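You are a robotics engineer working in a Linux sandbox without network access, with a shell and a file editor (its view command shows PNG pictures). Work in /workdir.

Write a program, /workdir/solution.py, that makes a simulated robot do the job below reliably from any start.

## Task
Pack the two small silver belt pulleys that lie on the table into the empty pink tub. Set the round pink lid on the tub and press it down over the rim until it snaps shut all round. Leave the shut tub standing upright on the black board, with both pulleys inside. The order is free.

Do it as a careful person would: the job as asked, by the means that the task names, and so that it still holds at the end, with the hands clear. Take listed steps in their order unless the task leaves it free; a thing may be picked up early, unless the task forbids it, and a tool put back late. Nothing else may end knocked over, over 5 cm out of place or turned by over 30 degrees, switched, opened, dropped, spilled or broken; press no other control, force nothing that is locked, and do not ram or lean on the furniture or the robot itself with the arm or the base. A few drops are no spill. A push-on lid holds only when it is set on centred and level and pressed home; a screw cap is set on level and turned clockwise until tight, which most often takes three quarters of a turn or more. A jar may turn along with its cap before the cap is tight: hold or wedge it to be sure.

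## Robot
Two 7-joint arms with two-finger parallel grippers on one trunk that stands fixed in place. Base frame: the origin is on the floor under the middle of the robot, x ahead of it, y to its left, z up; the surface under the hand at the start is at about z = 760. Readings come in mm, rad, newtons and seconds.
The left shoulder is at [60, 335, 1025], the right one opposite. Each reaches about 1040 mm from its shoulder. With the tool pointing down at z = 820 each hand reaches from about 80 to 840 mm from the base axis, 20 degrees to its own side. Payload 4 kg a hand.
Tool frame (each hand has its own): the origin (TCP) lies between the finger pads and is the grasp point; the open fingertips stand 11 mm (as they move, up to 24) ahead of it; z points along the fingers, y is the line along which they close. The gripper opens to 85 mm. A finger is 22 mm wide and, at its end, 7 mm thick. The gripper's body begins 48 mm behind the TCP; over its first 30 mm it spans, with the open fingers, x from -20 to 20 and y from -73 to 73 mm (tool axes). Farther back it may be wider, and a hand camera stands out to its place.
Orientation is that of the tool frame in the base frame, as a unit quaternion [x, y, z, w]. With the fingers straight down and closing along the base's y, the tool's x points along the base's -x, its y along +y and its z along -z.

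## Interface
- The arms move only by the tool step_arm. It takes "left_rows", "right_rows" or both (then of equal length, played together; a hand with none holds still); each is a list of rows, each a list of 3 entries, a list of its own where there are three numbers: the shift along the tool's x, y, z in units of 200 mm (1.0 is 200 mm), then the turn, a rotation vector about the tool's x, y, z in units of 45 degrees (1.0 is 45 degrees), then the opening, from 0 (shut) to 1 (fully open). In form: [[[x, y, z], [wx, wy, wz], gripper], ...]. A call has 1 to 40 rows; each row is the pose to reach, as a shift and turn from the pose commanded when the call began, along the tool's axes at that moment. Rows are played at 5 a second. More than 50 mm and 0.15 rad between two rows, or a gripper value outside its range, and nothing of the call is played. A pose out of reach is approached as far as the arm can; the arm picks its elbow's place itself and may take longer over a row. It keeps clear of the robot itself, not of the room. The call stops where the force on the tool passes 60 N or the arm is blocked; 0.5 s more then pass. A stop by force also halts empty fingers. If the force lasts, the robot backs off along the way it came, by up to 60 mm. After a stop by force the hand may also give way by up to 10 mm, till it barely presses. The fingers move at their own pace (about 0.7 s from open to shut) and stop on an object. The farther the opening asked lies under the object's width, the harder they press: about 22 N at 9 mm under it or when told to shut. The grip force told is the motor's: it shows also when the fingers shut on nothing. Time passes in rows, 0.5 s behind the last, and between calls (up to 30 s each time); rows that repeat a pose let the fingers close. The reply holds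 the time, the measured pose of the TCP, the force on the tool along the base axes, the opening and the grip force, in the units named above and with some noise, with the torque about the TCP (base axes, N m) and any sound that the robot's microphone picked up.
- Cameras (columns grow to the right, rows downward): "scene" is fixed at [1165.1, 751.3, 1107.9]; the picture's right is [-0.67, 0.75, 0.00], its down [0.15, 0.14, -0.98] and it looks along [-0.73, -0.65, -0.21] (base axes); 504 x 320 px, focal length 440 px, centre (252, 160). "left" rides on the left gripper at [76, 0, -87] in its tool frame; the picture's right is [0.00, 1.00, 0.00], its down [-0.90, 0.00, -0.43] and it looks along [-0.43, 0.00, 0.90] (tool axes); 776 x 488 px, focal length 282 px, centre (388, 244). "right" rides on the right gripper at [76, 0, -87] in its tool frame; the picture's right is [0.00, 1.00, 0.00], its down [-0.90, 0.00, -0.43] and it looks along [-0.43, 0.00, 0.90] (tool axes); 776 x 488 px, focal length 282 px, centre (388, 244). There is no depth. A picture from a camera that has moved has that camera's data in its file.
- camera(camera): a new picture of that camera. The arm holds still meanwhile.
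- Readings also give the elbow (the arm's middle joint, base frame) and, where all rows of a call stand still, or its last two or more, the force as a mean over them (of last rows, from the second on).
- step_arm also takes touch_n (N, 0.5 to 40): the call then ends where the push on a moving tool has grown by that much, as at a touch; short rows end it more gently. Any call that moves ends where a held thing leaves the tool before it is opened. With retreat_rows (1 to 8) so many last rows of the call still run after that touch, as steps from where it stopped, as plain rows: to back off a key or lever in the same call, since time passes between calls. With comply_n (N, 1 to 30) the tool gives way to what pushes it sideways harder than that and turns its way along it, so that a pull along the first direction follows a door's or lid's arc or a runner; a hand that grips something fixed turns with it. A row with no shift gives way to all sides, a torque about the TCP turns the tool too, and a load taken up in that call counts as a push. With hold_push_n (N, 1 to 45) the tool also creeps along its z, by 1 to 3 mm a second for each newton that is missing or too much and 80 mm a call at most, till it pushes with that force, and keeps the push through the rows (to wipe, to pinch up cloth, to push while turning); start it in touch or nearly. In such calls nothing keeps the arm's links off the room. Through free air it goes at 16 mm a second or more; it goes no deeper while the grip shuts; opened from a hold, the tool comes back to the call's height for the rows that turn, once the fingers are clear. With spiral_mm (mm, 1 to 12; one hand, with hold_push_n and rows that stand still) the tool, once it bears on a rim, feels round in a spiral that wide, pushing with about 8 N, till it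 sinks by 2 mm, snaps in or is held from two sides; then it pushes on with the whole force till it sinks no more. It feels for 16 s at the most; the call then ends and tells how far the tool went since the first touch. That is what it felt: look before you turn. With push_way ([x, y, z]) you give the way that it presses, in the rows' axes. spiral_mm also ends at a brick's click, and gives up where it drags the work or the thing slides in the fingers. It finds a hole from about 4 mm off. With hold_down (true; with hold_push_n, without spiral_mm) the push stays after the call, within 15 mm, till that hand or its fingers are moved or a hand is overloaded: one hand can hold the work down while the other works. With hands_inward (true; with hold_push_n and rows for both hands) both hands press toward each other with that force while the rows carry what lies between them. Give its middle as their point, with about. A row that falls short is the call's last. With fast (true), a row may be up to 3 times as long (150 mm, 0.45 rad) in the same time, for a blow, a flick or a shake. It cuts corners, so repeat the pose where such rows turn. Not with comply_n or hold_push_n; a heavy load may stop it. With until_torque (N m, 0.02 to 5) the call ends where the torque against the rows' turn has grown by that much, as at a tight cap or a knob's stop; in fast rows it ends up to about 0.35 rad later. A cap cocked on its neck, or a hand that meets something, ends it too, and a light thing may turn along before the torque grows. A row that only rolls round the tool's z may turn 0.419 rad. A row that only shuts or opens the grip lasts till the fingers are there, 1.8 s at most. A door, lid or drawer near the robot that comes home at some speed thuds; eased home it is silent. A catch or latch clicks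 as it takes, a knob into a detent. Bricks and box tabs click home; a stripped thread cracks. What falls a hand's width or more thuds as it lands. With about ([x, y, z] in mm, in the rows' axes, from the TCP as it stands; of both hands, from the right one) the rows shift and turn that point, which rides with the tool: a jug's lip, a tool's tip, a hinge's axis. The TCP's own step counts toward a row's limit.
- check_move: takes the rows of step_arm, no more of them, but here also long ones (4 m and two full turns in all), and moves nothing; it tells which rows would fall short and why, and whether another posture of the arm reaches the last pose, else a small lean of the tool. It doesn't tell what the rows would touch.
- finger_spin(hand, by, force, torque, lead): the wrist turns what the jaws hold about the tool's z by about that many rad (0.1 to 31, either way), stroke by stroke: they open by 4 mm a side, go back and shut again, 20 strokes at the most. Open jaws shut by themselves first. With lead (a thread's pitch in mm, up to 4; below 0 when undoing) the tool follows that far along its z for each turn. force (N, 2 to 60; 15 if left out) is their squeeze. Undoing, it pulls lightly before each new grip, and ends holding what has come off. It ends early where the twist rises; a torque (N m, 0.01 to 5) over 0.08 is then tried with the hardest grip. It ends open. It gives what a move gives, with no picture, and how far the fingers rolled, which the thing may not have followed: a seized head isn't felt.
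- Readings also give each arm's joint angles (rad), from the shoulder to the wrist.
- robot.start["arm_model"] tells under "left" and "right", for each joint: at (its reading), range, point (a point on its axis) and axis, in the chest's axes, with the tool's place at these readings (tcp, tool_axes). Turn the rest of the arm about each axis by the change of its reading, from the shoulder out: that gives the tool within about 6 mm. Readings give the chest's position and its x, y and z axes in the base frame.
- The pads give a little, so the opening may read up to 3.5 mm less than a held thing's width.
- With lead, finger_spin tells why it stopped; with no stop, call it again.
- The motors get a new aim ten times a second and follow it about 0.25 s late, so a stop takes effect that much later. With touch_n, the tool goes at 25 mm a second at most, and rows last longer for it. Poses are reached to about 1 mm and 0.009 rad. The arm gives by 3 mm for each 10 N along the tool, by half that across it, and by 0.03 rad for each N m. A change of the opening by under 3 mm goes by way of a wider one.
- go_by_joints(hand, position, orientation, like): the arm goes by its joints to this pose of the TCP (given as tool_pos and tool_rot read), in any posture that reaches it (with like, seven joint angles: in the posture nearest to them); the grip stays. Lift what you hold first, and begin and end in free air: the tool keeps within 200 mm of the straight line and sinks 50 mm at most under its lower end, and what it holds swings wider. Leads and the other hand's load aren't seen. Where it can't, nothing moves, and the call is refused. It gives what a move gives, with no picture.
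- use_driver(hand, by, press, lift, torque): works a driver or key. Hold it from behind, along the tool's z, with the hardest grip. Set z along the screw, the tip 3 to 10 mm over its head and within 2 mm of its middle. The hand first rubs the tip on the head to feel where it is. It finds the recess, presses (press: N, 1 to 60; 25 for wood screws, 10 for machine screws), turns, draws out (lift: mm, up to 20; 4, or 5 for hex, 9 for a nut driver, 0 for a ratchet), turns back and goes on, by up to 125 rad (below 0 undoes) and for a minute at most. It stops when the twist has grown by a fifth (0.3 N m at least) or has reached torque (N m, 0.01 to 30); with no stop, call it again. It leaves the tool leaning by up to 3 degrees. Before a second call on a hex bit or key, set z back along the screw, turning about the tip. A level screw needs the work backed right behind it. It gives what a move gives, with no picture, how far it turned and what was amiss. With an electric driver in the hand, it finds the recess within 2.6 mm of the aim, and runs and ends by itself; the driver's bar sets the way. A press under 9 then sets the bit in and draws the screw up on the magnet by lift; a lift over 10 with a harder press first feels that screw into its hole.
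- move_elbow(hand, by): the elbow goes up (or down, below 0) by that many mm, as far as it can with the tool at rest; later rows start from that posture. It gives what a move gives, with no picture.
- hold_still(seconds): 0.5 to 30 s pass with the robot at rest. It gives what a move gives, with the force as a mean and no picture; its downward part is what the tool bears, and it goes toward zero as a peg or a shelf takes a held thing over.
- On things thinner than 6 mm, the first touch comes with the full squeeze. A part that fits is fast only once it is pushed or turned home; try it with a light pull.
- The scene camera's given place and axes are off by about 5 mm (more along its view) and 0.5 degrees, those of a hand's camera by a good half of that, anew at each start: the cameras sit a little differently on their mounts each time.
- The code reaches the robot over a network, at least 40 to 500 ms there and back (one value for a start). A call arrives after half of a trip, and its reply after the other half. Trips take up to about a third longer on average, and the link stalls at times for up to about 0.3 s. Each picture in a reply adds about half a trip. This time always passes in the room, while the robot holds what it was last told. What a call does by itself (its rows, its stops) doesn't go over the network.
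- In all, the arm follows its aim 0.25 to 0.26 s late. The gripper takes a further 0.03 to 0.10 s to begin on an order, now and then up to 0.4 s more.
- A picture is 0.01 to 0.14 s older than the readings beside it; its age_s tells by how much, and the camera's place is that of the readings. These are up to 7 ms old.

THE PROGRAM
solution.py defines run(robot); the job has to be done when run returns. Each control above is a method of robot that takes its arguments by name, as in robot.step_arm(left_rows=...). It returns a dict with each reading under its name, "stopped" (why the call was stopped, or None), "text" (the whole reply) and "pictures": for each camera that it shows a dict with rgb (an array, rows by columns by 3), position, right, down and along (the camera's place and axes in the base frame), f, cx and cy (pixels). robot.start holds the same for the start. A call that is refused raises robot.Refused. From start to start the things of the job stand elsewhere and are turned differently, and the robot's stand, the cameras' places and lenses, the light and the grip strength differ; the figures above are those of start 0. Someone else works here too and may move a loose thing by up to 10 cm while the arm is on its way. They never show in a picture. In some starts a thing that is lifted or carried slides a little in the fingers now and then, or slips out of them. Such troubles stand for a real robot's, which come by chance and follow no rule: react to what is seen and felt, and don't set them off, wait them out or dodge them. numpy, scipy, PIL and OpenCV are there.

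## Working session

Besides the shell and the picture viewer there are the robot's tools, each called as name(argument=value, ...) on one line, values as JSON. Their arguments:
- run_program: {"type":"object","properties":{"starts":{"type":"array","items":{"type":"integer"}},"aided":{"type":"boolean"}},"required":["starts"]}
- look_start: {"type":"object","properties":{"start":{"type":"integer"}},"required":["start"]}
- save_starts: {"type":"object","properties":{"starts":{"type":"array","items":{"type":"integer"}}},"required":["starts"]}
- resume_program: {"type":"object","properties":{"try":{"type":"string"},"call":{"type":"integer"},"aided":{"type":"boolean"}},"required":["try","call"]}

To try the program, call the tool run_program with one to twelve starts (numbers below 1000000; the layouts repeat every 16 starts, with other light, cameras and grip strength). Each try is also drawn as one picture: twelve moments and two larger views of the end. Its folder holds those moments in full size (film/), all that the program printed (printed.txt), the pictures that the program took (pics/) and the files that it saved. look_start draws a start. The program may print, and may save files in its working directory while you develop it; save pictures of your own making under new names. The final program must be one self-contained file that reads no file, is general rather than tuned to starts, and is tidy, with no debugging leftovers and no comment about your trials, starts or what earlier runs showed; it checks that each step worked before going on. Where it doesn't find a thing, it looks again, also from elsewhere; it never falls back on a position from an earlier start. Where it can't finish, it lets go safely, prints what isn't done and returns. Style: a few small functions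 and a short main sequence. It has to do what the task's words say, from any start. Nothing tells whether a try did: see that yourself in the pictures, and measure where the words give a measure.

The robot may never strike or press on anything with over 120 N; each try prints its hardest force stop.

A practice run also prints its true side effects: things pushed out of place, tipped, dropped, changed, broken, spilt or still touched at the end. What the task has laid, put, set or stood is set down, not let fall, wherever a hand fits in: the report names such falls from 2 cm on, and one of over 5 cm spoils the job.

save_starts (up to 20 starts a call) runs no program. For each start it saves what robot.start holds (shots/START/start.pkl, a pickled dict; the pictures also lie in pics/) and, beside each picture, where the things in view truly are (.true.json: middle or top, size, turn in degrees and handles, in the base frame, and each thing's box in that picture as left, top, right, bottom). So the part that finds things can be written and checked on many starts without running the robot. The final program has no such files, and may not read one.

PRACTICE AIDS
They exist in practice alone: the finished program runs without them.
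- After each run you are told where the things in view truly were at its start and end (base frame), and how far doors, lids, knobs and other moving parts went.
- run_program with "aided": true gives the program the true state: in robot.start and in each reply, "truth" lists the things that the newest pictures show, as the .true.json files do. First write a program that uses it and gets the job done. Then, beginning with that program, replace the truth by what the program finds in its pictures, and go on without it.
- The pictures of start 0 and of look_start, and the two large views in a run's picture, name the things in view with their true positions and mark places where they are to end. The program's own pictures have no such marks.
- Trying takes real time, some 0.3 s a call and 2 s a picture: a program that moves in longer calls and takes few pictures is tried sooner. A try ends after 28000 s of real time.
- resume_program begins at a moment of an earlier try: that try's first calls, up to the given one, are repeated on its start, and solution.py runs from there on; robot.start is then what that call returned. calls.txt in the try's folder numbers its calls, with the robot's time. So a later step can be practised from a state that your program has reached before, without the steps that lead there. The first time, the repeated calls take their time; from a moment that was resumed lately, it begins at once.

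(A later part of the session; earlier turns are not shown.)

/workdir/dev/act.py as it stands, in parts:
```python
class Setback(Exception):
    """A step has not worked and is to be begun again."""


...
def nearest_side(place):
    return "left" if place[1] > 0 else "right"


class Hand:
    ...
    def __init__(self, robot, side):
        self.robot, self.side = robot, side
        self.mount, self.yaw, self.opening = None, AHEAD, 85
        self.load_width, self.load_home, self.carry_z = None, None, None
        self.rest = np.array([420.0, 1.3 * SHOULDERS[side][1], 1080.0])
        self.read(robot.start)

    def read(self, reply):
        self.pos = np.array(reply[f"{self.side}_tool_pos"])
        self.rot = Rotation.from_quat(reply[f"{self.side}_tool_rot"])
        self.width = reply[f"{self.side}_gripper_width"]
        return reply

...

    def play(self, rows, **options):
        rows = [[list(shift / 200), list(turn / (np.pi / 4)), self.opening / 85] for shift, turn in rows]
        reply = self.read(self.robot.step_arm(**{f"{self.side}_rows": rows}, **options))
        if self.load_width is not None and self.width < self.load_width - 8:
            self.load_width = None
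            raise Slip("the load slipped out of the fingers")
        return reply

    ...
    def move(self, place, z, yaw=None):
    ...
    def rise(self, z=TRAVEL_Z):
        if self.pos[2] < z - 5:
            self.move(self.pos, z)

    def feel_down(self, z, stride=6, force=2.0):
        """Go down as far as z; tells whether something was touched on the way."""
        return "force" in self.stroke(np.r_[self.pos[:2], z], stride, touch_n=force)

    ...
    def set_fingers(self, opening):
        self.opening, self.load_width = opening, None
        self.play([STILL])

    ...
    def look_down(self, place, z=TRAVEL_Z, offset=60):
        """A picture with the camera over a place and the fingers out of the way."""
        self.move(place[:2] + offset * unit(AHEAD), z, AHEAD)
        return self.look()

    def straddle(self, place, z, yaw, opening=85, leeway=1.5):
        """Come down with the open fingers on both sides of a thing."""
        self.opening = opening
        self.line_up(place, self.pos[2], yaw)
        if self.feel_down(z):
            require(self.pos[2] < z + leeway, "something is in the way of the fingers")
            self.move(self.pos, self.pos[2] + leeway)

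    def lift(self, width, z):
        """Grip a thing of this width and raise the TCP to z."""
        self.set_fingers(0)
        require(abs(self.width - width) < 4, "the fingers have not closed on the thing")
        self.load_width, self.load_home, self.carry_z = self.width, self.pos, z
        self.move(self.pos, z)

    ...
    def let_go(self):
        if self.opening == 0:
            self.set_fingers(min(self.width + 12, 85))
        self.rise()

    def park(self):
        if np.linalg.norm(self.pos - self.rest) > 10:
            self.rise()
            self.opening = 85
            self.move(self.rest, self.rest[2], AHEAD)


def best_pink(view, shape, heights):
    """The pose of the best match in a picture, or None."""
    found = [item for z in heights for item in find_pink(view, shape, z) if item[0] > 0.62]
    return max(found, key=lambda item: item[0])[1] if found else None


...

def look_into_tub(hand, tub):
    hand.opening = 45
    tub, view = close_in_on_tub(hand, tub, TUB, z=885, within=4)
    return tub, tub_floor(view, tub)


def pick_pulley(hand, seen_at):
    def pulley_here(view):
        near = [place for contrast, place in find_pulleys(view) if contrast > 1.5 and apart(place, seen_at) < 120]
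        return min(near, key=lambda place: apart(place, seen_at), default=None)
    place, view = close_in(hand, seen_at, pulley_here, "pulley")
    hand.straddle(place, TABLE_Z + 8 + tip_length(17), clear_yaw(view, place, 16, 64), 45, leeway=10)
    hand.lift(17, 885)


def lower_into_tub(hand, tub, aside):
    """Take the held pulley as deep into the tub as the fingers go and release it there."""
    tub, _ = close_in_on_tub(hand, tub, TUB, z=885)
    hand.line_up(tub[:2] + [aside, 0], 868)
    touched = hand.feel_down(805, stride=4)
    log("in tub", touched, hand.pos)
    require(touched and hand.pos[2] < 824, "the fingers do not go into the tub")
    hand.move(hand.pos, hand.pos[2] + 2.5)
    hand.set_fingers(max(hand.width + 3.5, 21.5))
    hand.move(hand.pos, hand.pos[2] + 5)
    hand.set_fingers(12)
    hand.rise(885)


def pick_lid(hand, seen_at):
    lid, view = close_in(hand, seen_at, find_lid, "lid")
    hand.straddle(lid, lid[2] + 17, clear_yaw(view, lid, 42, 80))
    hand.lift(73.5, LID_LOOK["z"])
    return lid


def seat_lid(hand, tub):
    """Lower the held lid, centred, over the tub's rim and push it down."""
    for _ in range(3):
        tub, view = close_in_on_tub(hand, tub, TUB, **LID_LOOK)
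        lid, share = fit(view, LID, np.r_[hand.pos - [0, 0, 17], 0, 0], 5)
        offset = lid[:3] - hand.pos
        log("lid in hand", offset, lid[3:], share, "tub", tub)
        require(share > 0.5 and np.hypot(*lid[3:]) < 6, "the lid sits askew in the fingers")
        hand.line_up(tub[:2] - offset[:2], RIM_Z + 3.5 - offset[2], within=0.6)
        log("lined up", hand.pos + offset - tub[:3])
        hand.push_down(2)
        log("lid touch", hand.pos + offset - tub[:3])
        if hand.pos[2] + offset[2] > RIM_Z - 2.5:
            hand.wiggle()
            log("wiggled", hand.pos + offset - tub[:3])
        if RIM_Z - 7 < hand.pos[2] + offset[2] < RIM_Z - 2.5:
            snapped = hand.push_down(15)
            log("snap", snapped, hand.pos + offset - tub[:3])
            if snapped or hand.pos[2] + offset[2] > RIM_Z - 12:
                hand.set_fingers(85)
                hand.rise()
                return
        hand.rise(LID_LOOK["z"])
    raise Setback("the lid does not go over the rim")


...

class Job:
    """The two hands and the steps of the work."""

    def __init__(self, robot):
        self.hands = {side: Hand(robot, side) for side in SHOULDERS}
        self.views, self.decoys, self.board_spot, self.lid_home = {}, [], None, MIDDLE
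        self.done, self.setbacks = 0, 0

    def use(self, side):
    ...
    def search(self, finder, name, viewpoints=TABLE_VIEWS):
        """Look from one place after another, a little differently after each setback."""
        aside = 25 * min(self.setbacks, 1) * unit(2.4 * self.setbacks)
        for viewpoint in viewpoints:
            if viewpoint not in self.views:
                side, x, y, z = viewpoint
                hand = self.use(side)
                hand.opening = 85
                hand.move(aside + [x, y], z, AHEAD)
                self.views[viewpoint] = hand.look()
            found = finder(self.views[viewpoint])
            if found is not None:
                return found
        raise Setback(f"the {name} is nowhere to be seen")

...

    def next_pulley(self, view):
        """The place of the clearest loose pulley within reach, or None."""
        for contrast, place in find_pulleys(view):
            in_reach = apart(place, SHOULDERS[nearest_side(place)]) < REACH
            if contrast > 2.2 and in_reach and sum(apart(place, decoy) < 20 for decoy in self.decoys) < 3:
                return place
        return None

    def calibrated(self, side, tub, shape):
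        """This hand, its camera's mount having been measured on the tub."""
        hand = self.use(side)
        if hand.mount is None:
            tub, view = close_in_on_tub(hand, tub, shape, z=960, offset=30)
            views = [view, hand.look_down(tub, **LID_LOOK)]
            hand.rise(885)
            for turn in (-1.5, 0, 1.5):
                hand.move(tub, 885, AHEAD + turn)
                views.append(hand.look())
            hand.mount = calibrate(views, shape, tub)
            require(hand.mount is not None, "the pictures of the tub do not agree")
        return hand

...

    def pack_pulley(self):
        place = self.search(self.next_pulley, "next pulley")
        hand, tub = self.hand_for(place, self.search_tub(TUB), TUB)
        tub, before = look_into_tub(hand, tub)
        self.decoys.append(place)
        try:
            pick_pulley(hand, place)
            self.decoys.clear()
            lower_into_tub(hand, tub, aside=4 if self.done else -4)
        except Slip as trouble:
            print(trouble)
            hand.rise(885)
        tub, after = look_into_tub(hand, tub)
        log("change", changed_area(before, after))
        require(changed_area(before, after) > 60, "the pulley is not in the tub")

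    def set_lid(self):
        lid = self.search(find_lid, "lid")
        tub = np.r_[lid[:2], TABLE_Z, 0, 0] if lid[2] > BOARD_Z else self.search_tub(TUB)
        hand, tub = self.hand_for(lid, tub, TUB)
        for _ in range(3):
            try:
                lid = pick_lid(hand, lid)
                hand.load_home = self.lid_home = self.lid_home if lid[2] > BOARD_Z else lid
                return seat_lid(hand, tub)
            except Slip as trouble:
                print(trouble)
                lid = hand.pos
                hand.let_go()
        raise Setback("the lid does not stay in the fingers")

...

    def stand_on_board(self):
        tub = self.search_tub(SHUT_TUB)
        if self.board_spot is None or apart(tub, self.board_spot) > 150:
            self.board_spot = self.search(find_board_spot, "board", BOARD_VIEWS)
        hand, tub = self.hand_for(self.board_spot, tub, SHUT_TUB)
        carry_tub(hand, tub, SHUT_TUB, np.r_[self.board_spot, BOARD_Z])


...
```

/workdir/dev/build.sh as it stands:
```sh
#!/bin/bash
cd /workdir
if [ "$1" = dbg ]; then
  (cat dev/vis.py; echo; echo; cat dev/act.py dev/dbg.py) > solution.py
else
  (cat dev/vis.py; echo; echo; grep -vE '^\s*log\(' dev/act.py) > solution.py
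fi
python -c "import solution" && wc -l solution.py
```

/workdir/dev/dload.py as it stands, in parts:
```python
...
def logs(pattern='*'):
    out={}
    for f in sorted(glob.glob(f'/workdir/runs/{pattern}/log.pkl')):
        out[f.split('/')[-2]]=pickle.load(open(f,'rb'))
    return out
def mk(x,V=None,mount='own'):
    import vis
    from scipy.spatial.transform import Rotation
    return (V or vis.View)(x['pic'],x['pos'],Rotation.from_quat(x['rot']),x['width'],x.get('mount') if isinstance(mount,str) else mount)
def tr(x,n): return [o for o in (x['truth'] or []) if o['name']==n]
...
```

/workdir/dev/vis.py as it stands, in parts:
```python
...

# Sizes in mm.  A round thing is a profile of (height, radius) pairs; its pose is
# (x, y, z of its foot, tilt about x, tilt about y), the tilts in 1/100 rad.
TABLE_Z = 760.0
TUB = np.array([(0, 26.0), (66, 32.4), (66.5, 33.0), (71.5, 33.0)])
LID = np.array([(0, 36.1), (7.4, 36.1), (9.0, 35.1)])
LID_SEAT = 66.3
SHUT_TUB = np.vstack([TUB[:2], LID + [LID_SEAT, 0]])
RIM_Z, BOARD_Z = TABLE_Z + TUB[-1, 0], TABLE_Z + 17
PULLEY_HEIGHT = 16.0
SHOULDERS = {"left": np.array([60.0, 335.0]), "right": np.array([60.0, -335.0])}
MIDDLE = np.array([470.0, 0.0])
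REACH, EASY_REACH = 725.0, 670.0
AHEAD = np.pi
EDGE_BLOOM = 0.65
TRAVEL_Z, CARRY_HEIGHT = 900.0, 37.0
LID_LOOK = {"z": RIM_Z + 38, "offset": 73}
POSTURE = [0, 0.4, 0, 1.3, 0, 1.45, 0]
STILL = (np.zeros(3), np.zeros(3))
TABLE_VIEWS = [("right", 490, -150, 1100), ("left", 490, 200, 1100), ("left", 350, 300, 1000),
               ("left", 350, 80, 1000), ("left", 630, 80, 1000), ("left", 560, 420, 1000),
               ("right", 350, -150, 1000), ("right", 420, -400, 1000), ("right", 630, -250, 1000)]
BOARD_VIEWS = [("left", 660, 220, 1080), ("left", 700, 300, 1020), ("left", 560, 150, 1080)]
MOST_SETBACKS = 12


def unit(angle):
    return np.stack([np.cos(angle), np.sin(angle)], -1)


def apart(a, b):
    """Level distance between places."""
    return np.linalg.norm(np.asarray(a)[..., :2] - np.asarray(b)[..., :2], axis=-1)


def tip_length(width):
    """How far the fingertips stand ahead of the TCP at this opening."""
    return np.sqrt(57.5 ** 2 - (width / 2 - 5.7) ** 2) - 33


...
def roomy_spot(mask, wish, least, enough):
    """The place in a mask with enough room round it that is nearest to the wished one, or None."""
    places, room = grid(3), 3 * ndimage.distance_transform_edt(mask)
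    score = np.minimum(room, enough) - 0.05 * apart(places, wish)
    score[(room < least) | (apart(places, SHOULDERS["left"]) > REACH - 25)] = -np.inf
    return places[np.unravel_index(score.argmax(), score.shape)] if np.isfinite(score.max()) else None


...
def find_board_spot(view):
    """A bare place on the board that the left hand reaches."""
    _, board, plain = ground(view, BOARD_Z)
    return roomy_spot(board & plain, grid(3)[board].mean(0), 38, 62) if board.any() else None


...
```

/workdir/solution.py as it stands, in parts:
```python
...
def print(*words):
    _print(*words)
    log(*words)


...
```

View /workdir/dev/m1.png

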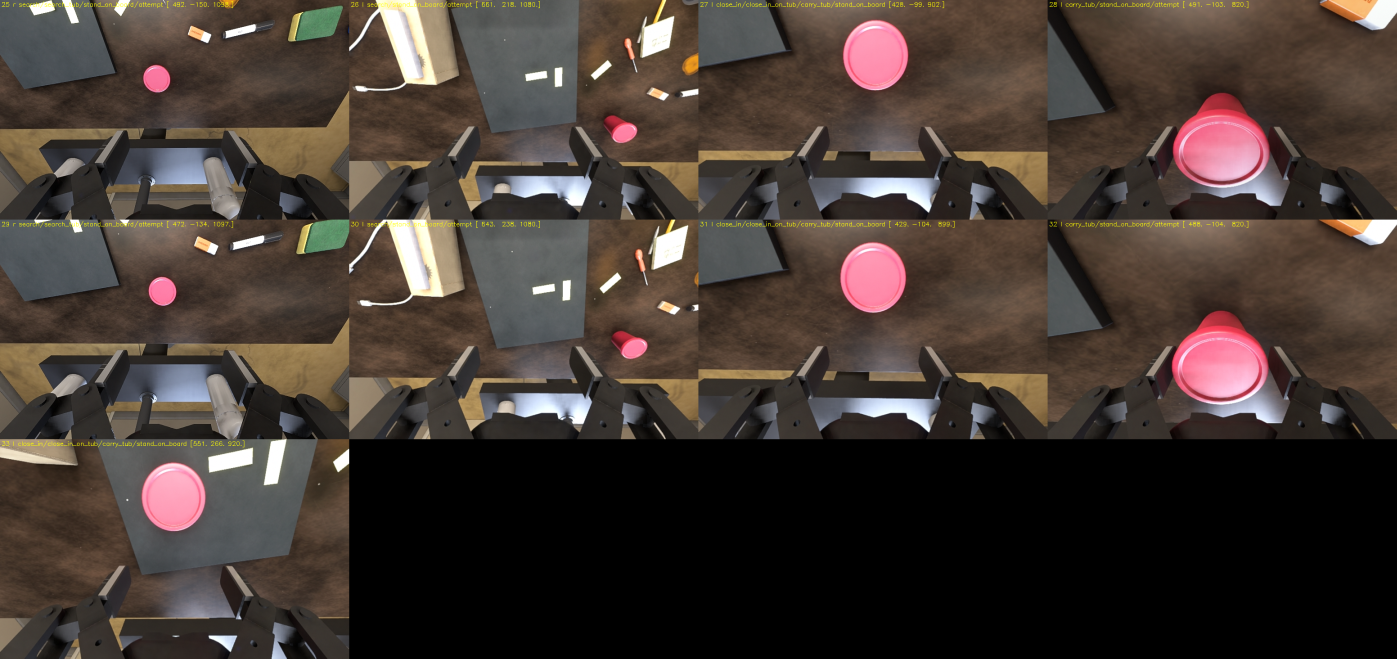

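```bash
cd /workdir; cp dev/act.py dev/act_base2.py; cp dev/vis.py dev/vis_base2.py
python - <<'E'
def edit(path, pairs):
    s=open(path).read()
    for a,b in pairs:
        assert s.count(a)==1,(s.count(a),a)
        s=s.replace(a,b)
    open(path,'w').write(s)

s=open('/workdir/dev/vis.py').read()
head=s[s.index('# Sizes in mm.'):s.index('def unit(')]
new='''# Sizes in mm.  A round thing is a profile of (height, radius) pairs; its pose is
# (x, y, z of its foot, tilt about x, tilt about y), the tilts in 1/100 rad.
TUB = np.array([(0, 26.0), (66, 32.4), (66.5, 33.0), (71.5, 33.0)])
LID = np.array([(0, 36.1), (7.4, 36.1), (9.0, 35.1)])
SHUT_TUB = np.vstack([TUB[:2], LID + [66.3, 0]])
PULLEY_HEIGHT, PULLEY_WIDTH, LID_WIDTH = 16.0, 17.0, 73.5
TABLE_Z = 760.0
RIM_Z, BOARD_Z = TABLE_Z + TUB[-1, 0], TABLE_Z + 17

SHOULDERS = {"left": np.array([60.0, 335.0]), "right": np.array([60.0, -335.0])}
POSTURE = [0, 0.4, 0, 1.3, 0, 1.45, 0]
MIDDLE = np.array([470.0, 0.0])  # where both hands reach well
REACH, EASY_REACH = 725.0, 670.0  # level distances from a shoulder
AHEAD = np.pi  # the yaw at which a hand's camera points away from the robot
OPEN = 85.0
STILL = (np.zeros(3), np.zeros(3))
EDGE_BLOOM = 0.65  # pixels by which a bright edge spreads outward

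TRAVEL_Z, OVER_TUB_Z = TABLE_Z + 140, TABLE_Z + 125  # heights of the TCP
LID_GRIP = 17.0  # height of the TCP over the foot of a held lid
CARRY_HEIGHT = 37.0  # of the carried tub's foot over the table
BESIDE_TUB = {"z": RIM_Z + 38, "offset": 73}  # the camera sees both the tub and a held lid from here
TABLE_VIEWS = [("right", 490, -150, 1100), ("left", 490, 200, 1100), ("left", 350, 300, 1000),
               ("left", 350, 80, 1000), ("left", 630, 80, 1000), ("left", 560, 420, 1000),
               ("right", 350, -150, 1000), ("right", 420, -400, 1000), ("right", 630, -250, 1000)]
BOARD_VIEWS = [("left", 660, 220, 1080), ("left", 700, 300, 1020), ("left", 560, 150, 1080)]
MOST_SETBACKS = 12


# ---------------------------------------------------------------- seeing

'''
edit('/workdir/dev/vis.py',[(head,new)])

edit('/workdir/dev/act.py',[
('class Setback(Exception):','# ---------------------------------------------------------------- moving\n\nclass Setback(Exception):'),
('None, AHEAD, 85\n','None, AHEAD, OPEN\n'),
('''    def play(self, rows, **options):
''','''    def play(self, rows, **options):
        """Play (shift, turn) rows given in mm and rad, and notice if the load has gone."""
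'''),
('self.opening / 85]','self.opening / OPEN]'),
('yaw, opening=85, leeway','yaw, opening=OPEN, leeway'),
('min(self.width + 12, 85)','min(self.width + 12, OPEN)'),
('            self.opening = 85\n            self.move(self.rest','            self.opening = OPEN\n            self.move(self.rest'),
('def best_pink(view','# ---------------------------------------------------------------- handling\n\ndef best_pink(view'),
('''def look_into_tub(hand, tub):
''','''def look_into_tub(hand, tub):
    """The tub's pose and a picture of its floor from straight above."""
'''),
('TUB, z=885, within=4)','TUB, z=OVER_TUB_Z, within=4)'),
('tip_length(17), clear_yaw','tip_length(PULLEY_WIDTH), clear_yaw'),
('hand.lift(17, 885)','hand.lift(PULLEY_WIDTH, OVER_TUB_Z)'),
('TUB, z=885)\n','TUB, z=OVER_TUB_Z)\n'),
('[aside, 0], 868)','[aside, 0], RIM_Z + 36)'),
('feel_down(805, stride=4)','feel_down(TABLE_Z + 45, stride=4)'),
('hand.pos[2] < 824,','hand.pos[2] < TABLE_Z + 64,'),
('''    hand.set_fingers(12)
    hand.rise(885)''','''    hand.set_fingers(12)
    hand.rise(OVER_TUB_Z)'''),
('lid[2] + 17, clear_yaw','lid[2] + LID_GRIP, clear_yaw'),
('hand.lift(73.5, LID_LOOK["z"])','hand.lift(LID_WIDTH, BESIDE_TUB["z"])'),
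('TUB, **LID_LOOK)\n        lid, share','TUB, **BESIDE_TUB)\n        lid, share'),
('hand.pos - [0, 0, 17]','hand.pos - [0, 0, LID_GRIP]'),
('''                hand.set_fingers(85)
                hand.rise()
                return
        hand.rise(LID_LOOK["z"])''','''                hand.set_fingers(OPEN)
                hand.rise()
                return
        hand.rise(BESIDE_TUB["z"])'''),
('''    hand.set_fingers(85)
    hand.rise(TRAVEL_Z + 20)''','''    hand.set_fingers(OPEN)
    hand.rise(TRAVEL_Z + 20)'''),
('class Job:','# ---------------------------------------------------------------- the job\n\nclass Job:'),
('                hand.opening = 85\n','                hand.opening = OPEN\n'),
('shape, z=960, offset=30)','shape, z=TABLE_Z + 200, offset=30)'),
('''hand.look_down(tub, **LID_LOOK)]
            hand.rise(885)''','''hand.look_down(tub, **BESIDE_TUB)]
            hand.rise(OVER_TUB_Z)'''),
('hand.move(tub, 885, AHEAD + turn)','hand.move(tub, OVER_TUB_Z, AHEAD + turn)'),
('''            print(trouble)
            hand.rise(885)''','''            print(trouble)
            hand.rise(OVER_TUB_Z)'''),
('''    def pack_pulley(self):
''','''    def pack_pulley(self):
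        """Put one pulley into the tub and see that it has arrived on the tub's floor."""
'''),
('''    def set_lid(self):
''','''    def set_lid(self):
        """Fetch the lid and seat it, picking it up again if it slips out."""
'''),
('''    def stand_on_board(self):
''','''    def stand_on_board(self):
        """Carry the shut tub to a bare place on the board."""
'''),
('''    def next_pulley(self, view):
        """The place of the clearest loose pulley within reach, or None."""''','''    def next_pulley(self, view):
        """The place of the clearest loose pulley within reach, or None; what fails thrice is no pulley."""'''),
])
E
grep -n "LID_LOOK\|LID_SEAT\|885\| 85\b" dev/vis.py dev/act.py; dev/build.sh; python -m pyflakes solution.py 2>&1 | head; python -m pycodestyle --max-line-length=120 solution.py 2>&1 | head; awk 'length>120' solution.py; sed -n '/handling/,$p' solution.py
```

```text
dev/vis.py:25:OPEN = 85.0
dev/vis.py:280:    spot = roomy_spot(wood & plain, MIDDLE, 48, 85)
724 solution.py
python3.13: No module named pyflakes
python3.13: No module named pycodestyle
# ---------------------------------------------------------------- handling

def best_pink(view, shape, heights):
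    """The pose of the best match in a picture, or None."""
    found = [item for z in heights for item in find_pink(view, shape, z) if item[0] > 0.62]
    return max(found, key=lambda item: item[0])[1] if found else None


def find_lid(view):
    return best_pink(view, LID, [TABLE_Z, BOARD_Z, RIM_Z - 2])


def tub_finder(shape):
    return lambda view: best_pink(view, shape, [TABLE_Z] if shape is TUB else [TABLE_Z, BOARD_Z])


def close_in(hand, place, finder, name, within=15, **pose):
    """Look down on a thing, following it if it has been moved; gives its place and the picture."""
    for _ in range(3):
        view = hand.look_down(place, **pose)
        expected, place = place, finder(view)
        require(place is not None, f"the {name} is not where it was seen")
        if apart(place, expected) < within:
            return place, view
    raise Setback(f"the {name} does not keep still")


def close_in_on_tub(hand, tub, shape, **options):
    return close_in(hand, tub, tub_finder(shape), "tub", **options)


def look_into_tub(hand, tub):
    """The tub's pose and a picture of its floor from straight above."""
    hand.opening = 45
    tub, view = close_in_on_tub(hand, tub, TUB, z=OVER_TUB_Z, within=4)
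    return tub, tub_floor(view, tub)


def pick_pulley(hand, seen_at):
    def pulley_here(view):
        near = [place for contrast, place in find_pulleys(view) if contrast > 1.5 and apart(place, seen_at) < 120]
        return min(near, key=lambda place: apart(place, seen_at), default=None)
    place, view = close_in(hand, seen_at, pulley_here, "pulley")
    hand.straddle(place, TABLE_Z + 8 + tip_length(PULLEY_WIDTH), clear_yaw(view, place, 16, 64), 45, leeway=10)
    hand.lift(PULLEY_WIDTH, OVER_TUB_Z)


def lower_into_tub(hand, tub, aside):
    """Take the held pulley as deep into the tub as the fingers go and release it there."""
    tub, _ = close_in_on_tub(hand, tub, TUB, z=OVER_TUB_Z)
    hand.line_up(tub[:2] + [aside, 0], RIM_Z + 36)
    touched = hand.feel_down(TABLE_Z + 45, stride=4)
    require(touched and hand.pos[2] < TABLE_Z + 64, "the fingers do not go into the tub")
    hand.move(hand.pos, hand.pos[2] + 2.5)
    hand.set_fingers(max(hand.width + 3.5, 21.5))
    hand.move(hand.pos, hand.pos[2] + 5)
    hand.set_fingers(12)
    hand.rise(OVER_TUB_Z)


def pick_lid(hand, seen_at):
    lid, view = close_in(hand, seen_at, find_lid, "lid")
    hand.straddle(lid, lid[2] + LID_GRIP, clear_yaw(view, lid, 42, 80))
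    hand.lift(LID_WIDTH, BESIDE_TUB["z"])
    return lid


def seat_lid(hand, tub):
    """Lower the held lid, centred, over the tub's rim and push it down."""
    for _ in range(3):
        tub, view = close_in_on_tub(hand, tub, TUB, **BESIDE_TUB)
        lid, share = fit(view, LID, np.r_[hand.pos - [0, 0, LID_GRIP], 0, 0], 5)
        offset = lid[:3] - hand.pos
        require(share > 0.5 and np.hypot(*lid[3:]) < 6, "the lid sits askew in the fingers")
        hand.line_up(tub[:2] - offset[:2], RIM_Z + 3.5 - offset[2], within=0.6)
        hand.push_down(2)
        if hand.pos[2] + offset[2] > RIM_Z - 2.5:
            hand.wiggle()
        if RIM_Z - 7 < hand.pos[2] + offset[2] < RIM_Z - 2.5:
            snapped = hand.push_down(15)
            if snapped or hand.pos[2] + offset[2] > RIM_Z - 12:
                hand.set_fingers(OPEN)
                hand.rise()
                return
        hand.rise(BESIDE_TUB["z"])
    raise Setback("the lid does not go over the rim")


def carry_tub(hand, tub, shape, goal):
    """Carry the tub low over the table and set it down at the goal; gives its new pose."""
    top, radius = shape[-1]
    tub, _ = close_in_on_tub(hand, tub, shape)
    hand.straddle(tub, tub[2] + top - 15, AHEAD)
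    found, share = fit(hand.look(), shape, tub)
    require(share > 0.4 and apart(found, tub) < 6, "the tub is not between the fingers")
    reach_down = hand.pos[2] - tub[2]
    hand.lift(2 * radius + 1, TABLE_Z + CARRY_HEIGHT + reach_down)
    hand.move(goal, hand.pos[2])
    touched = hand.feel_down(goal[2] + reach_down - 14, stride=3)
    require(touched, "the tub has found nothing to stand on", LooseLid if shape is SHUT_TUB else Setback)
    require(hand.pos[2] < goal[2] + reach_down + 15, "something is under the tub")
    hand.set_fingers(OPEN)
    hand.rise(TRAVEL_Z + 20)
    tub, _ = close_in_on_tub(hand, goal, shape, z=hand.pos[2])
    require(tub[2] == goal[2], "the tub does not stand where it was set down")
    return tub


# ---------------------------------------------------------------- the job

class Job:
    """The two hands and the steps of the work."""

    def __init__(self, robot):
        self.hands = {side: Hand(robot, side) for side in SHOULDERS}
        self.views, self.decoys, self.board_spot, self.lid_home = {}, [], None, MIDDLE
        self.done, self.setbacks = 0, 0

    def use(self, side):
        """This hand, with the other one out of its way."""
        for hand in self.hands.values():
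            if hand.side != side:
                hand.park()
        self.hands[side].rise()
        return self.hands[side]

    def search(self, finder, name, viewpoints=TABLE_VIEWS):
        """Look from one place after another, a little differently after each setback."""
        aside = 25 * min(self.setbacks, 1) * unit(2.4 * self.setbacks)
        for viewpoint in viewpoints:
            if viewpoint not in self.views:
                side, x, y, z = viewpoint
                hand = self.use(side)
                hand.opening = OPEN
                hand.move(aside + [x, y], z, AHEAD)
                self.views[viewpoint] = hand.look()
            found = finder(self.views[viewpoint])
            if found is not None:
                return found
        raise Setback(f"the {name} is nowhere to be seen")

    def search_tub(self, shape):
        return self.search(tub_finder(shape), "upright tub")

    def next_pulley(self, view):
        """The place of the clearest loose pulley within reach, or None; what fails thrice is no pulley."""
        for contrast, place in find_pulleys(view):
            in_reach = apart(place, SHOULDERS[nearest_side(place)]) < REACH
            if contrast > 2.2 and in_reach and sum(apart(place, decoy) < 20 for decoy in self.decoys) < 3:
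                return place
        return None

    def calibrated(self, side, tub, shape):
        """This hand, its camera's mount having been measured on the tub."""
        hand = self.use(side)
        if hand.mount is None:
            tub, view = close_in_on_tub(hand, tub, shape, z=TABLE_Z + 200, offset=30)
            views = [view, hand.look_down(tub, **BESIDE_TUB)]
            hand.rise(OVER_TUB_Z)
            for turn in (-1.5, 0, 1.5):
                hand.move(tub, OVER_TUB_Z, AHEAD + turn)
                views.append(hand.look())
            hand.mount = calibrate(views, shape, tub)
            require(hand.mount is not None, "the pictures of the tub do not agree")
        return hand

    def hand_for(self, place, tub, shape):
        """The hand nearest to a place, and the tub, which is first brought within that hand's reach."""
        side = nearest_side(place)
        if apart(tub, SHOULDERS[side]) > EASY_REACH and tub[2] == TABLE_Z:
            spot = self.search(find_table_spot, "room for the tub")
            tub = carry_tub(self.calibrated(nearest_side(tub), tub, shape), tub, shape, np.r_[spot, TABLE_Z])
        return self.calibrated(side, tub, shape), tub

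    def pack_pulley(self):
        """Put one pulley into the tub and see that it has arrived on the tub's floor."""
        place = self.search(self.next_pulley, "next pulley")
        hand, tub = self.hand_for(place, self.search_tub(TUB), TUB)
        tub, before = look_into_tub(hand, tub)
        self.decoys.append(place)
        try:
            pick_pulley(hand, place)
            self.decoys.clear()
            lower_into_tub(hand, tub, aside=4 if self.done else -4)
        except Slip as trouble:
            print(trouble)
            hand.rise(OVER_TUB_Z)
        tub, after = look_into_tub(hand, tub)
        require(changed_area(before, after) > 60, "the pulley is not in the tub")

    def set_lid(self):
        """Fetch the lid and seat it, picking it up again if it slips out."""
        lid = self.search(find_lid, "lid")
        tub = np.r_[lid[:2], TABLE_Z, 0, 0] if lid[2] > BOARD_Z else self.search_tub(TUB)
        hand, tub = self.hand_for(lid, tub, TUB)
        for _ in range(3):
            try:
                lid = pick_lid(hand, lid)
                hand.load_home = self.lid_home = self.lid_home if lid[2] > BOARD_Z else lid
                return seat_lid(hand, tub)
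            except Slip as trouble:
                print(trouble)
                lid = hand.pos
                hand.let_go()
        raise Setback("the lid does not stay in the fingers")

    def press_lid(self):
        """Press the lid near its edge at four places and feel that it lies at the height of a shut one."""
        tub = self.search_tub(SHUT_TUB)
        hand, tub = self.hand_for(tub, tub, SHUT_TUB)
        hand.opening = 56
        tub, _ = close_in_on_tub(hand, tub, SHUT_TUB)
        seated = tub[2] + SHUT_TUB[-1, 0] + tip_length(56)
        for turn in (-np.pi / 4, np.pi / 4):
            hand.line_up(tub, seated + 12, AHEAD + turn)
            require(hand.feel_down(seated - 5, stride=3), "the fingertips have missed the lid")
            hand.push_down(28)
            proud = hand.pos[2] - seated
            hand.rise(seated + 12)
        hand.rise()
        require(proud < 1, "the lid stands proud of the rim", LooseLid)

    def stand_on_board(self):
        """Carry the shut tub to a bare place on the board."""
        tub = self.search_tub(SHUT_TUB)
        if self.board_spot is None or apart(tub, self.board_spot) > 150:
            self.board_spot = self.search(find_board_spot, "board", BOARD_VIEWS)
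        hand, tub = self.hand_for(self.board_spot, tub, SHUT_TUB)
        carry_tub(hand, tub, SHUT_TUB, np.r_[self.board_spot, BOARD_Z])


def attempt(robot, action):
    """Run an action; gives what went wrong, or None."""
    try:
        action()
    except (Setback, robot.Refused, ValueError) as trouble:
        print(f"{action.__name__}: {trouble}")
        return trouble
    return None


def run(robot):
    job = Job(robot)
    hands = job.hands.values()
    steps = [("first pulley packed", job.pack_pulley), ("second pulley packed", job.pack_pulley),
             ("lid set on", job.set_lid), ("lid pressed home", job.press_lid),
             ("tub stood on the board", job.stand_on_board)]
    for hand in hands:
        attempt(robot, hand.unwind)
    while job.done < len(steps) and job.setbacks < MOST_SETBACKS:
        job.views.clear()
        trouble = attempt(robot, steps[job.done][1])
        if trouble is None:
            job.done += 1
            continue
        job.setbacks += 1
        job.done -= isinstance(trouble, LooseLid)
        for hand in hands:
            attempt(robot, hand.put_back)
            attempt(robot, hand.let_go)
    for hand in hands:
        attempt(robot, hand.park)
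    for name, _ in steps[job.done:]:
        print("NOT done:", name)
```

```bash
cd /workdir; python - <<'E'
def edit(path, pairs):
    s=open(path).read()
    for a,b in pairs:
        assert s.count(a)==1,(s.count(a),a)
        s=s.replace(a,b)
    open(path,'w').write(s)
edit('/workdir/dev/vis.py',[
('''    score[(room < least) | (apart(places, SHOULDERS["left"]) > REACH - 25)] = -np.inf
''','''    score[(room < least) | (stretch(places) > REACH - 25)] = -np.inf
'''),
('''def tip_length(width):''','''def stretch(place):
    """Level distance from the nearer shoulder."""
    return np.minimum(apart(place, SHOULDERS["left"]), apart(place, SHOULDERS["right"]))


def tip_length(width):'''),
('that the left hand reaches.','that a hand reaches.'),
('("left", 560, 150, 1080)]','("left", 560, 150, 1080), ("right", 620, -150, 1080)]'),
])
edit('/workdir/dev/act.py',[
('''            in_reach = apart(place, SHOULDERS[nearest_side(place)]) < REACH
            if contrast > 2.2 and in_reach and sum(apart(place, decoy) < 20 for decoy in self.decoys) < 3:
''','''            failures = sum(apart(place, decoy) < 20 for decoy in self.decoys)
            if contrast > 2.2 and stretch(place) < REACH and failures < 3:
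''')])
E
cat > dev/t12.py <<'E'
import sys; sys.path.insert(0,'dev')
from dload import *; from vis import *
from collections import Counter
np.set_printoptions(precision=0,suppress=True,linewidth=200)
C=Counter()
for pat in ('031*','032*','033*'):
  for k,L in logs(pat).items():
    B=[o for x in L for o in tr(x,'black board')][0]
    for i,x in enumerate(L):
        if x['pos'][2]<990: continue
        s=find_board_spot(mk(x))
        key=(x['side'],int(round(x['pos'][0],-2)))
        if s is None: C[key+('none',)]+=1; continue
        a=np.radians(B['turn_deg'] if 'turn_deg' in B else B['turn']); d=s-B['centre'][:2]
        loc=np.array([d@unit(a),d@unit(a+np.pi/2)]); m=(np.array(B['size'][:2])/2-abs(loc)).min()
        C[key+('ok' if m>30 else 'BAD',)]+=1
        if m<=30: print(k,i,key,s,round(m))
print(sorted(C.items()))
E
python - <<'E'
import sys; sys.path.insert(0,'dev')
from dload import *
L=logs('033_start85')['033_start85']; print(tr(L[0],'black board'))
E
time python dev/t12.py
```

```text
[{'name': 'black board', 'centre': [660.0, 217.0, 768.0], 'size': [378.0, 312.0, 17.0], 'yaw': 9.0, 'tilt': 0, 'foot_top_z': [760.0, 777.0]}]Traceback (most recent call last):
  File "/workdir/dev/t12.py", line 14, in <module>
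    a=np.radians(B['turn_deg'] if 'turn_deg' in B else B['turn']); d=s-B['centre'][:2]
                                                       ~^^^^^^^^
KeyError: 'turn'

real	0m2.352s
user	0m1.728s
sys	0m0.753s
```

```bash
cd /workdir; sed -i "s/B\['turn_deg'\] if 'turn_deg' in B else B\['turn'\]/B['yaw']/" dev/t12.py; time python dev/t12.py
```

```text
[(('left', 300, 'none'), 1), (('left', 500, 'none'), 9), (('left', 500, 'ok'), 7), (('left', 600, 'ok'), 12), (('left', 700, 'ok'), 23), (('right', 500, 'none'), 152), (('right', 500, 'ok'), 30)]
real	0m24.183s
user	0m20.137s
sys	0m4.918s
```

```bash
cd /workdir; dev/build.sh; grep -nE "\blog\(|pickle|open\(|truth" solution.py; sed -n 1,50p solution.py
```

```text
729 solution.py
264:    tint, light = np.log(rgb[..., 0] / rgb[..., 1]), rgb[..., 1]
309:    return np.log(view.flat(view.rgb, grid(1, tub[:2], (30, 30)), tub[2] + 14) + 15)
"""Pack two pulleys into the pink tub, snap its lid on and stand the tub on the black board.

Things are found with the hand cameras.  Every step is checked by sight or touch and begun again if it failed.
"""
import cv2
import numpy as np
from scipy import ndimage
from scipy.optimize import least_squares
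from scipy.spatial.transform import Rotation

# Sizes in mm.  A round thing is a profile of (height, radius) pairs; its pose is
# (x, y, z of its foot, tilt about x, tilt about y), the tilts in 1/100 rad.
TUB = np.array([(0, 26.0), (66, 32.4), (66.5, 33.0), (71.5, 33.0)])
LID = np.array([(0, 36.1), (7.4, 36.1), (9.0, 35.1)])
SHUT_TUB = np.vstack([TUB[:2], LID + [66.3, 0]])
PULLEY_HEIGHT, PULLEY_WIDTH, LID_WIDTH = 16.0, 17.0, 73.5
TABLE_Z = 760.0
RIM_Z, BOARD_Z = TABLE_Z + TUB[-1, 0], TABLE_Z + 17

SHOULDERS = {"left": np.array([60.0, 335.0]), "right": np.array([60.0, -335.0])}
POSTURE = [0, 0.4, 0, 1.3, 0, 1.45, 0]
MIDDLE = np.array([470.0, 0.0])  # where both hands reach well
REACH, EASY_REACH = 725.0, 670.0  # level distances from a shoulder
AHEAD = np.pi  # the yaw at which a hand's camera points away from the robot
OPEN = 85.0
STILL = (np.zeros(3), np.zeros(3))
EDGE_BLOOM = 0.65  # pixels by which a bright edge spreads outward

TRAVEL_Z, OVER_TUB_Z = TABLE_Z + 140, TABLE_Z + 125  # heights of the TCP
LID_GRIP = 17.0  # height of the TCP over the foot of a held lid
CARRY_HEIGHT = 37.0  # of the carried tub's foot over the table
BESIDE_TUB = {"z": RIM_Z + 38, "offset": 73}  # the camera sees both the tub and a held lid from here
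TABLE_VIEWS = [("right", 490, -150, 1100), ("left", 490, 200, 1100), ("left", 350, 300, 1000),
               ("left", 350, 80, 1000), ("left", 630, 80, 1000), ("left", 560, 420, 1000),
               ("right", 350, -150, 1000), ("right", 420, -400, 1000), ("right", 630, -250, 1000)]
BOARD_VIEWS = [("left", 660, 220, 1080), ("left", 700, 300, 1020), ("left", 560, 150, 1080), ("right", 620, -150, 1080)]
MOST_SETBACKS = 12


# ---------------------------------------------------------------- seeing

def unit(angle):
    return np.stack([np.cos(angle), np.sin(angle)], -1)


def apart(a, b):
    """Level distance between places."""
    return np.linalg.norm(np.asarray(a)[..., :2] - np.asarray(b)[..., :2], axis=-1)
```

run_program(starts=[1003])

```text
start 1003: the program ran to its end; ended at 263 s after 141 calls; force stops 0; side effects: none; picture: runs/034_start1003/film.png
truly, at the start (base frame, mm): belt pulley middle [421.0, 167.0, 768.0], turned -39.0 degrees; pink tub middle [616.0, -319.0, 796.0], turned -179.0 degrees; belt pulley middle [463.0, 281.0, 768.0], turned 0.0 degrees; black board middle [776.0, 156.0, 768.0], turned -91.0 degrees; pink tub lid middle [530.0, -240.0, 765.0], turned -90.0 degrees; eraser middle [700.0, -270.0, 766.0], turned -110.0 degrees; yellow sticky flag middle [677.0, 178.0, 777.0], turned 86.0 degrees; marker pen middle [710.0, -400.0, 769.0], turned -78.0 degrees; yellow sticky flag middle [741.0, 163.0, 779.0], turned 179.0 degrees
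truly, at the end (base frame, mm): pink tub middle [714.0, 85.0, 813.0], turned 180.0 degrees; black board middle [776.0, 156.0, 768.0], turned -91.0 degrees; marker pen middle [710.0, -400.0, 769.0], turned -78.0 degrees; sponge middle [720.0, -570.0, 776.0]
truly, parts that move: cardboard box lid turns from 0 (shut) to 150 (open) degrees: -0 at the start, -0 to -0 on the way, -0 at the end
```

View /workdir/runs/034_start1003/film.png

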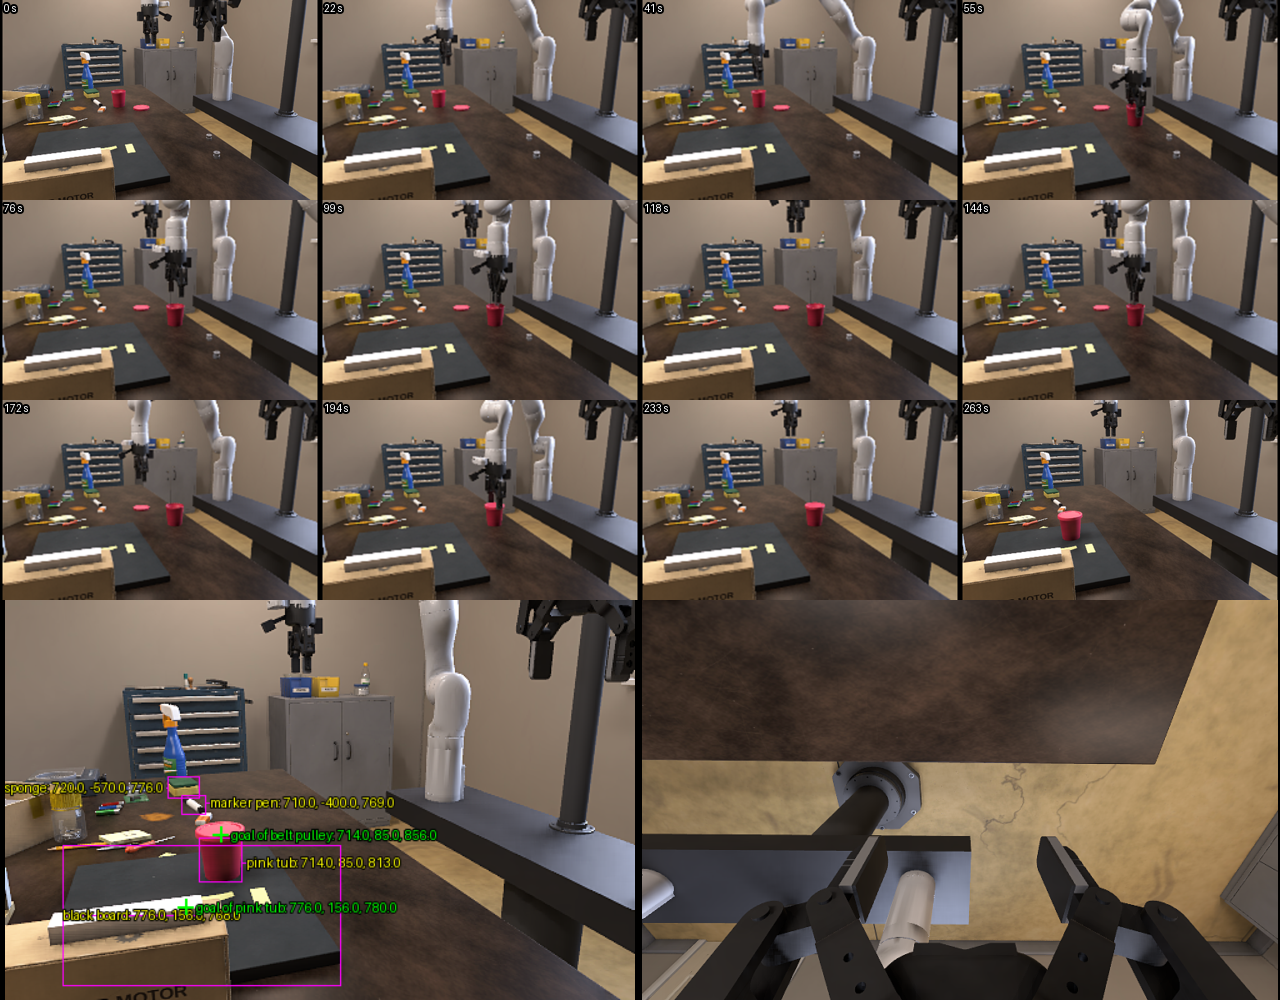

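```bash
cd /workdir; ls runs/034_start1003 runs/034_start1003/film; ls runs/034_start1003/pics | tail -5; ls runs/034_start1003/pics | wc -l; cat runs/034_start1003/printed.txt
```

```text
runs/034_start1003:
calls.txt
film
film.png
pics
printed.txt
solution.py

runs/034_start1003/film:
00_0s.png
01_22s.png
02_41s.png
03_55s.png
04_76s.png
05_99s.png
06_118s.png
07_144s.png
08_172s.png
09_194s.png
10_233s.png
11_263s.png
157_left.png
161_left.json
161_left.png
169_left.json
169_left.png
72
```

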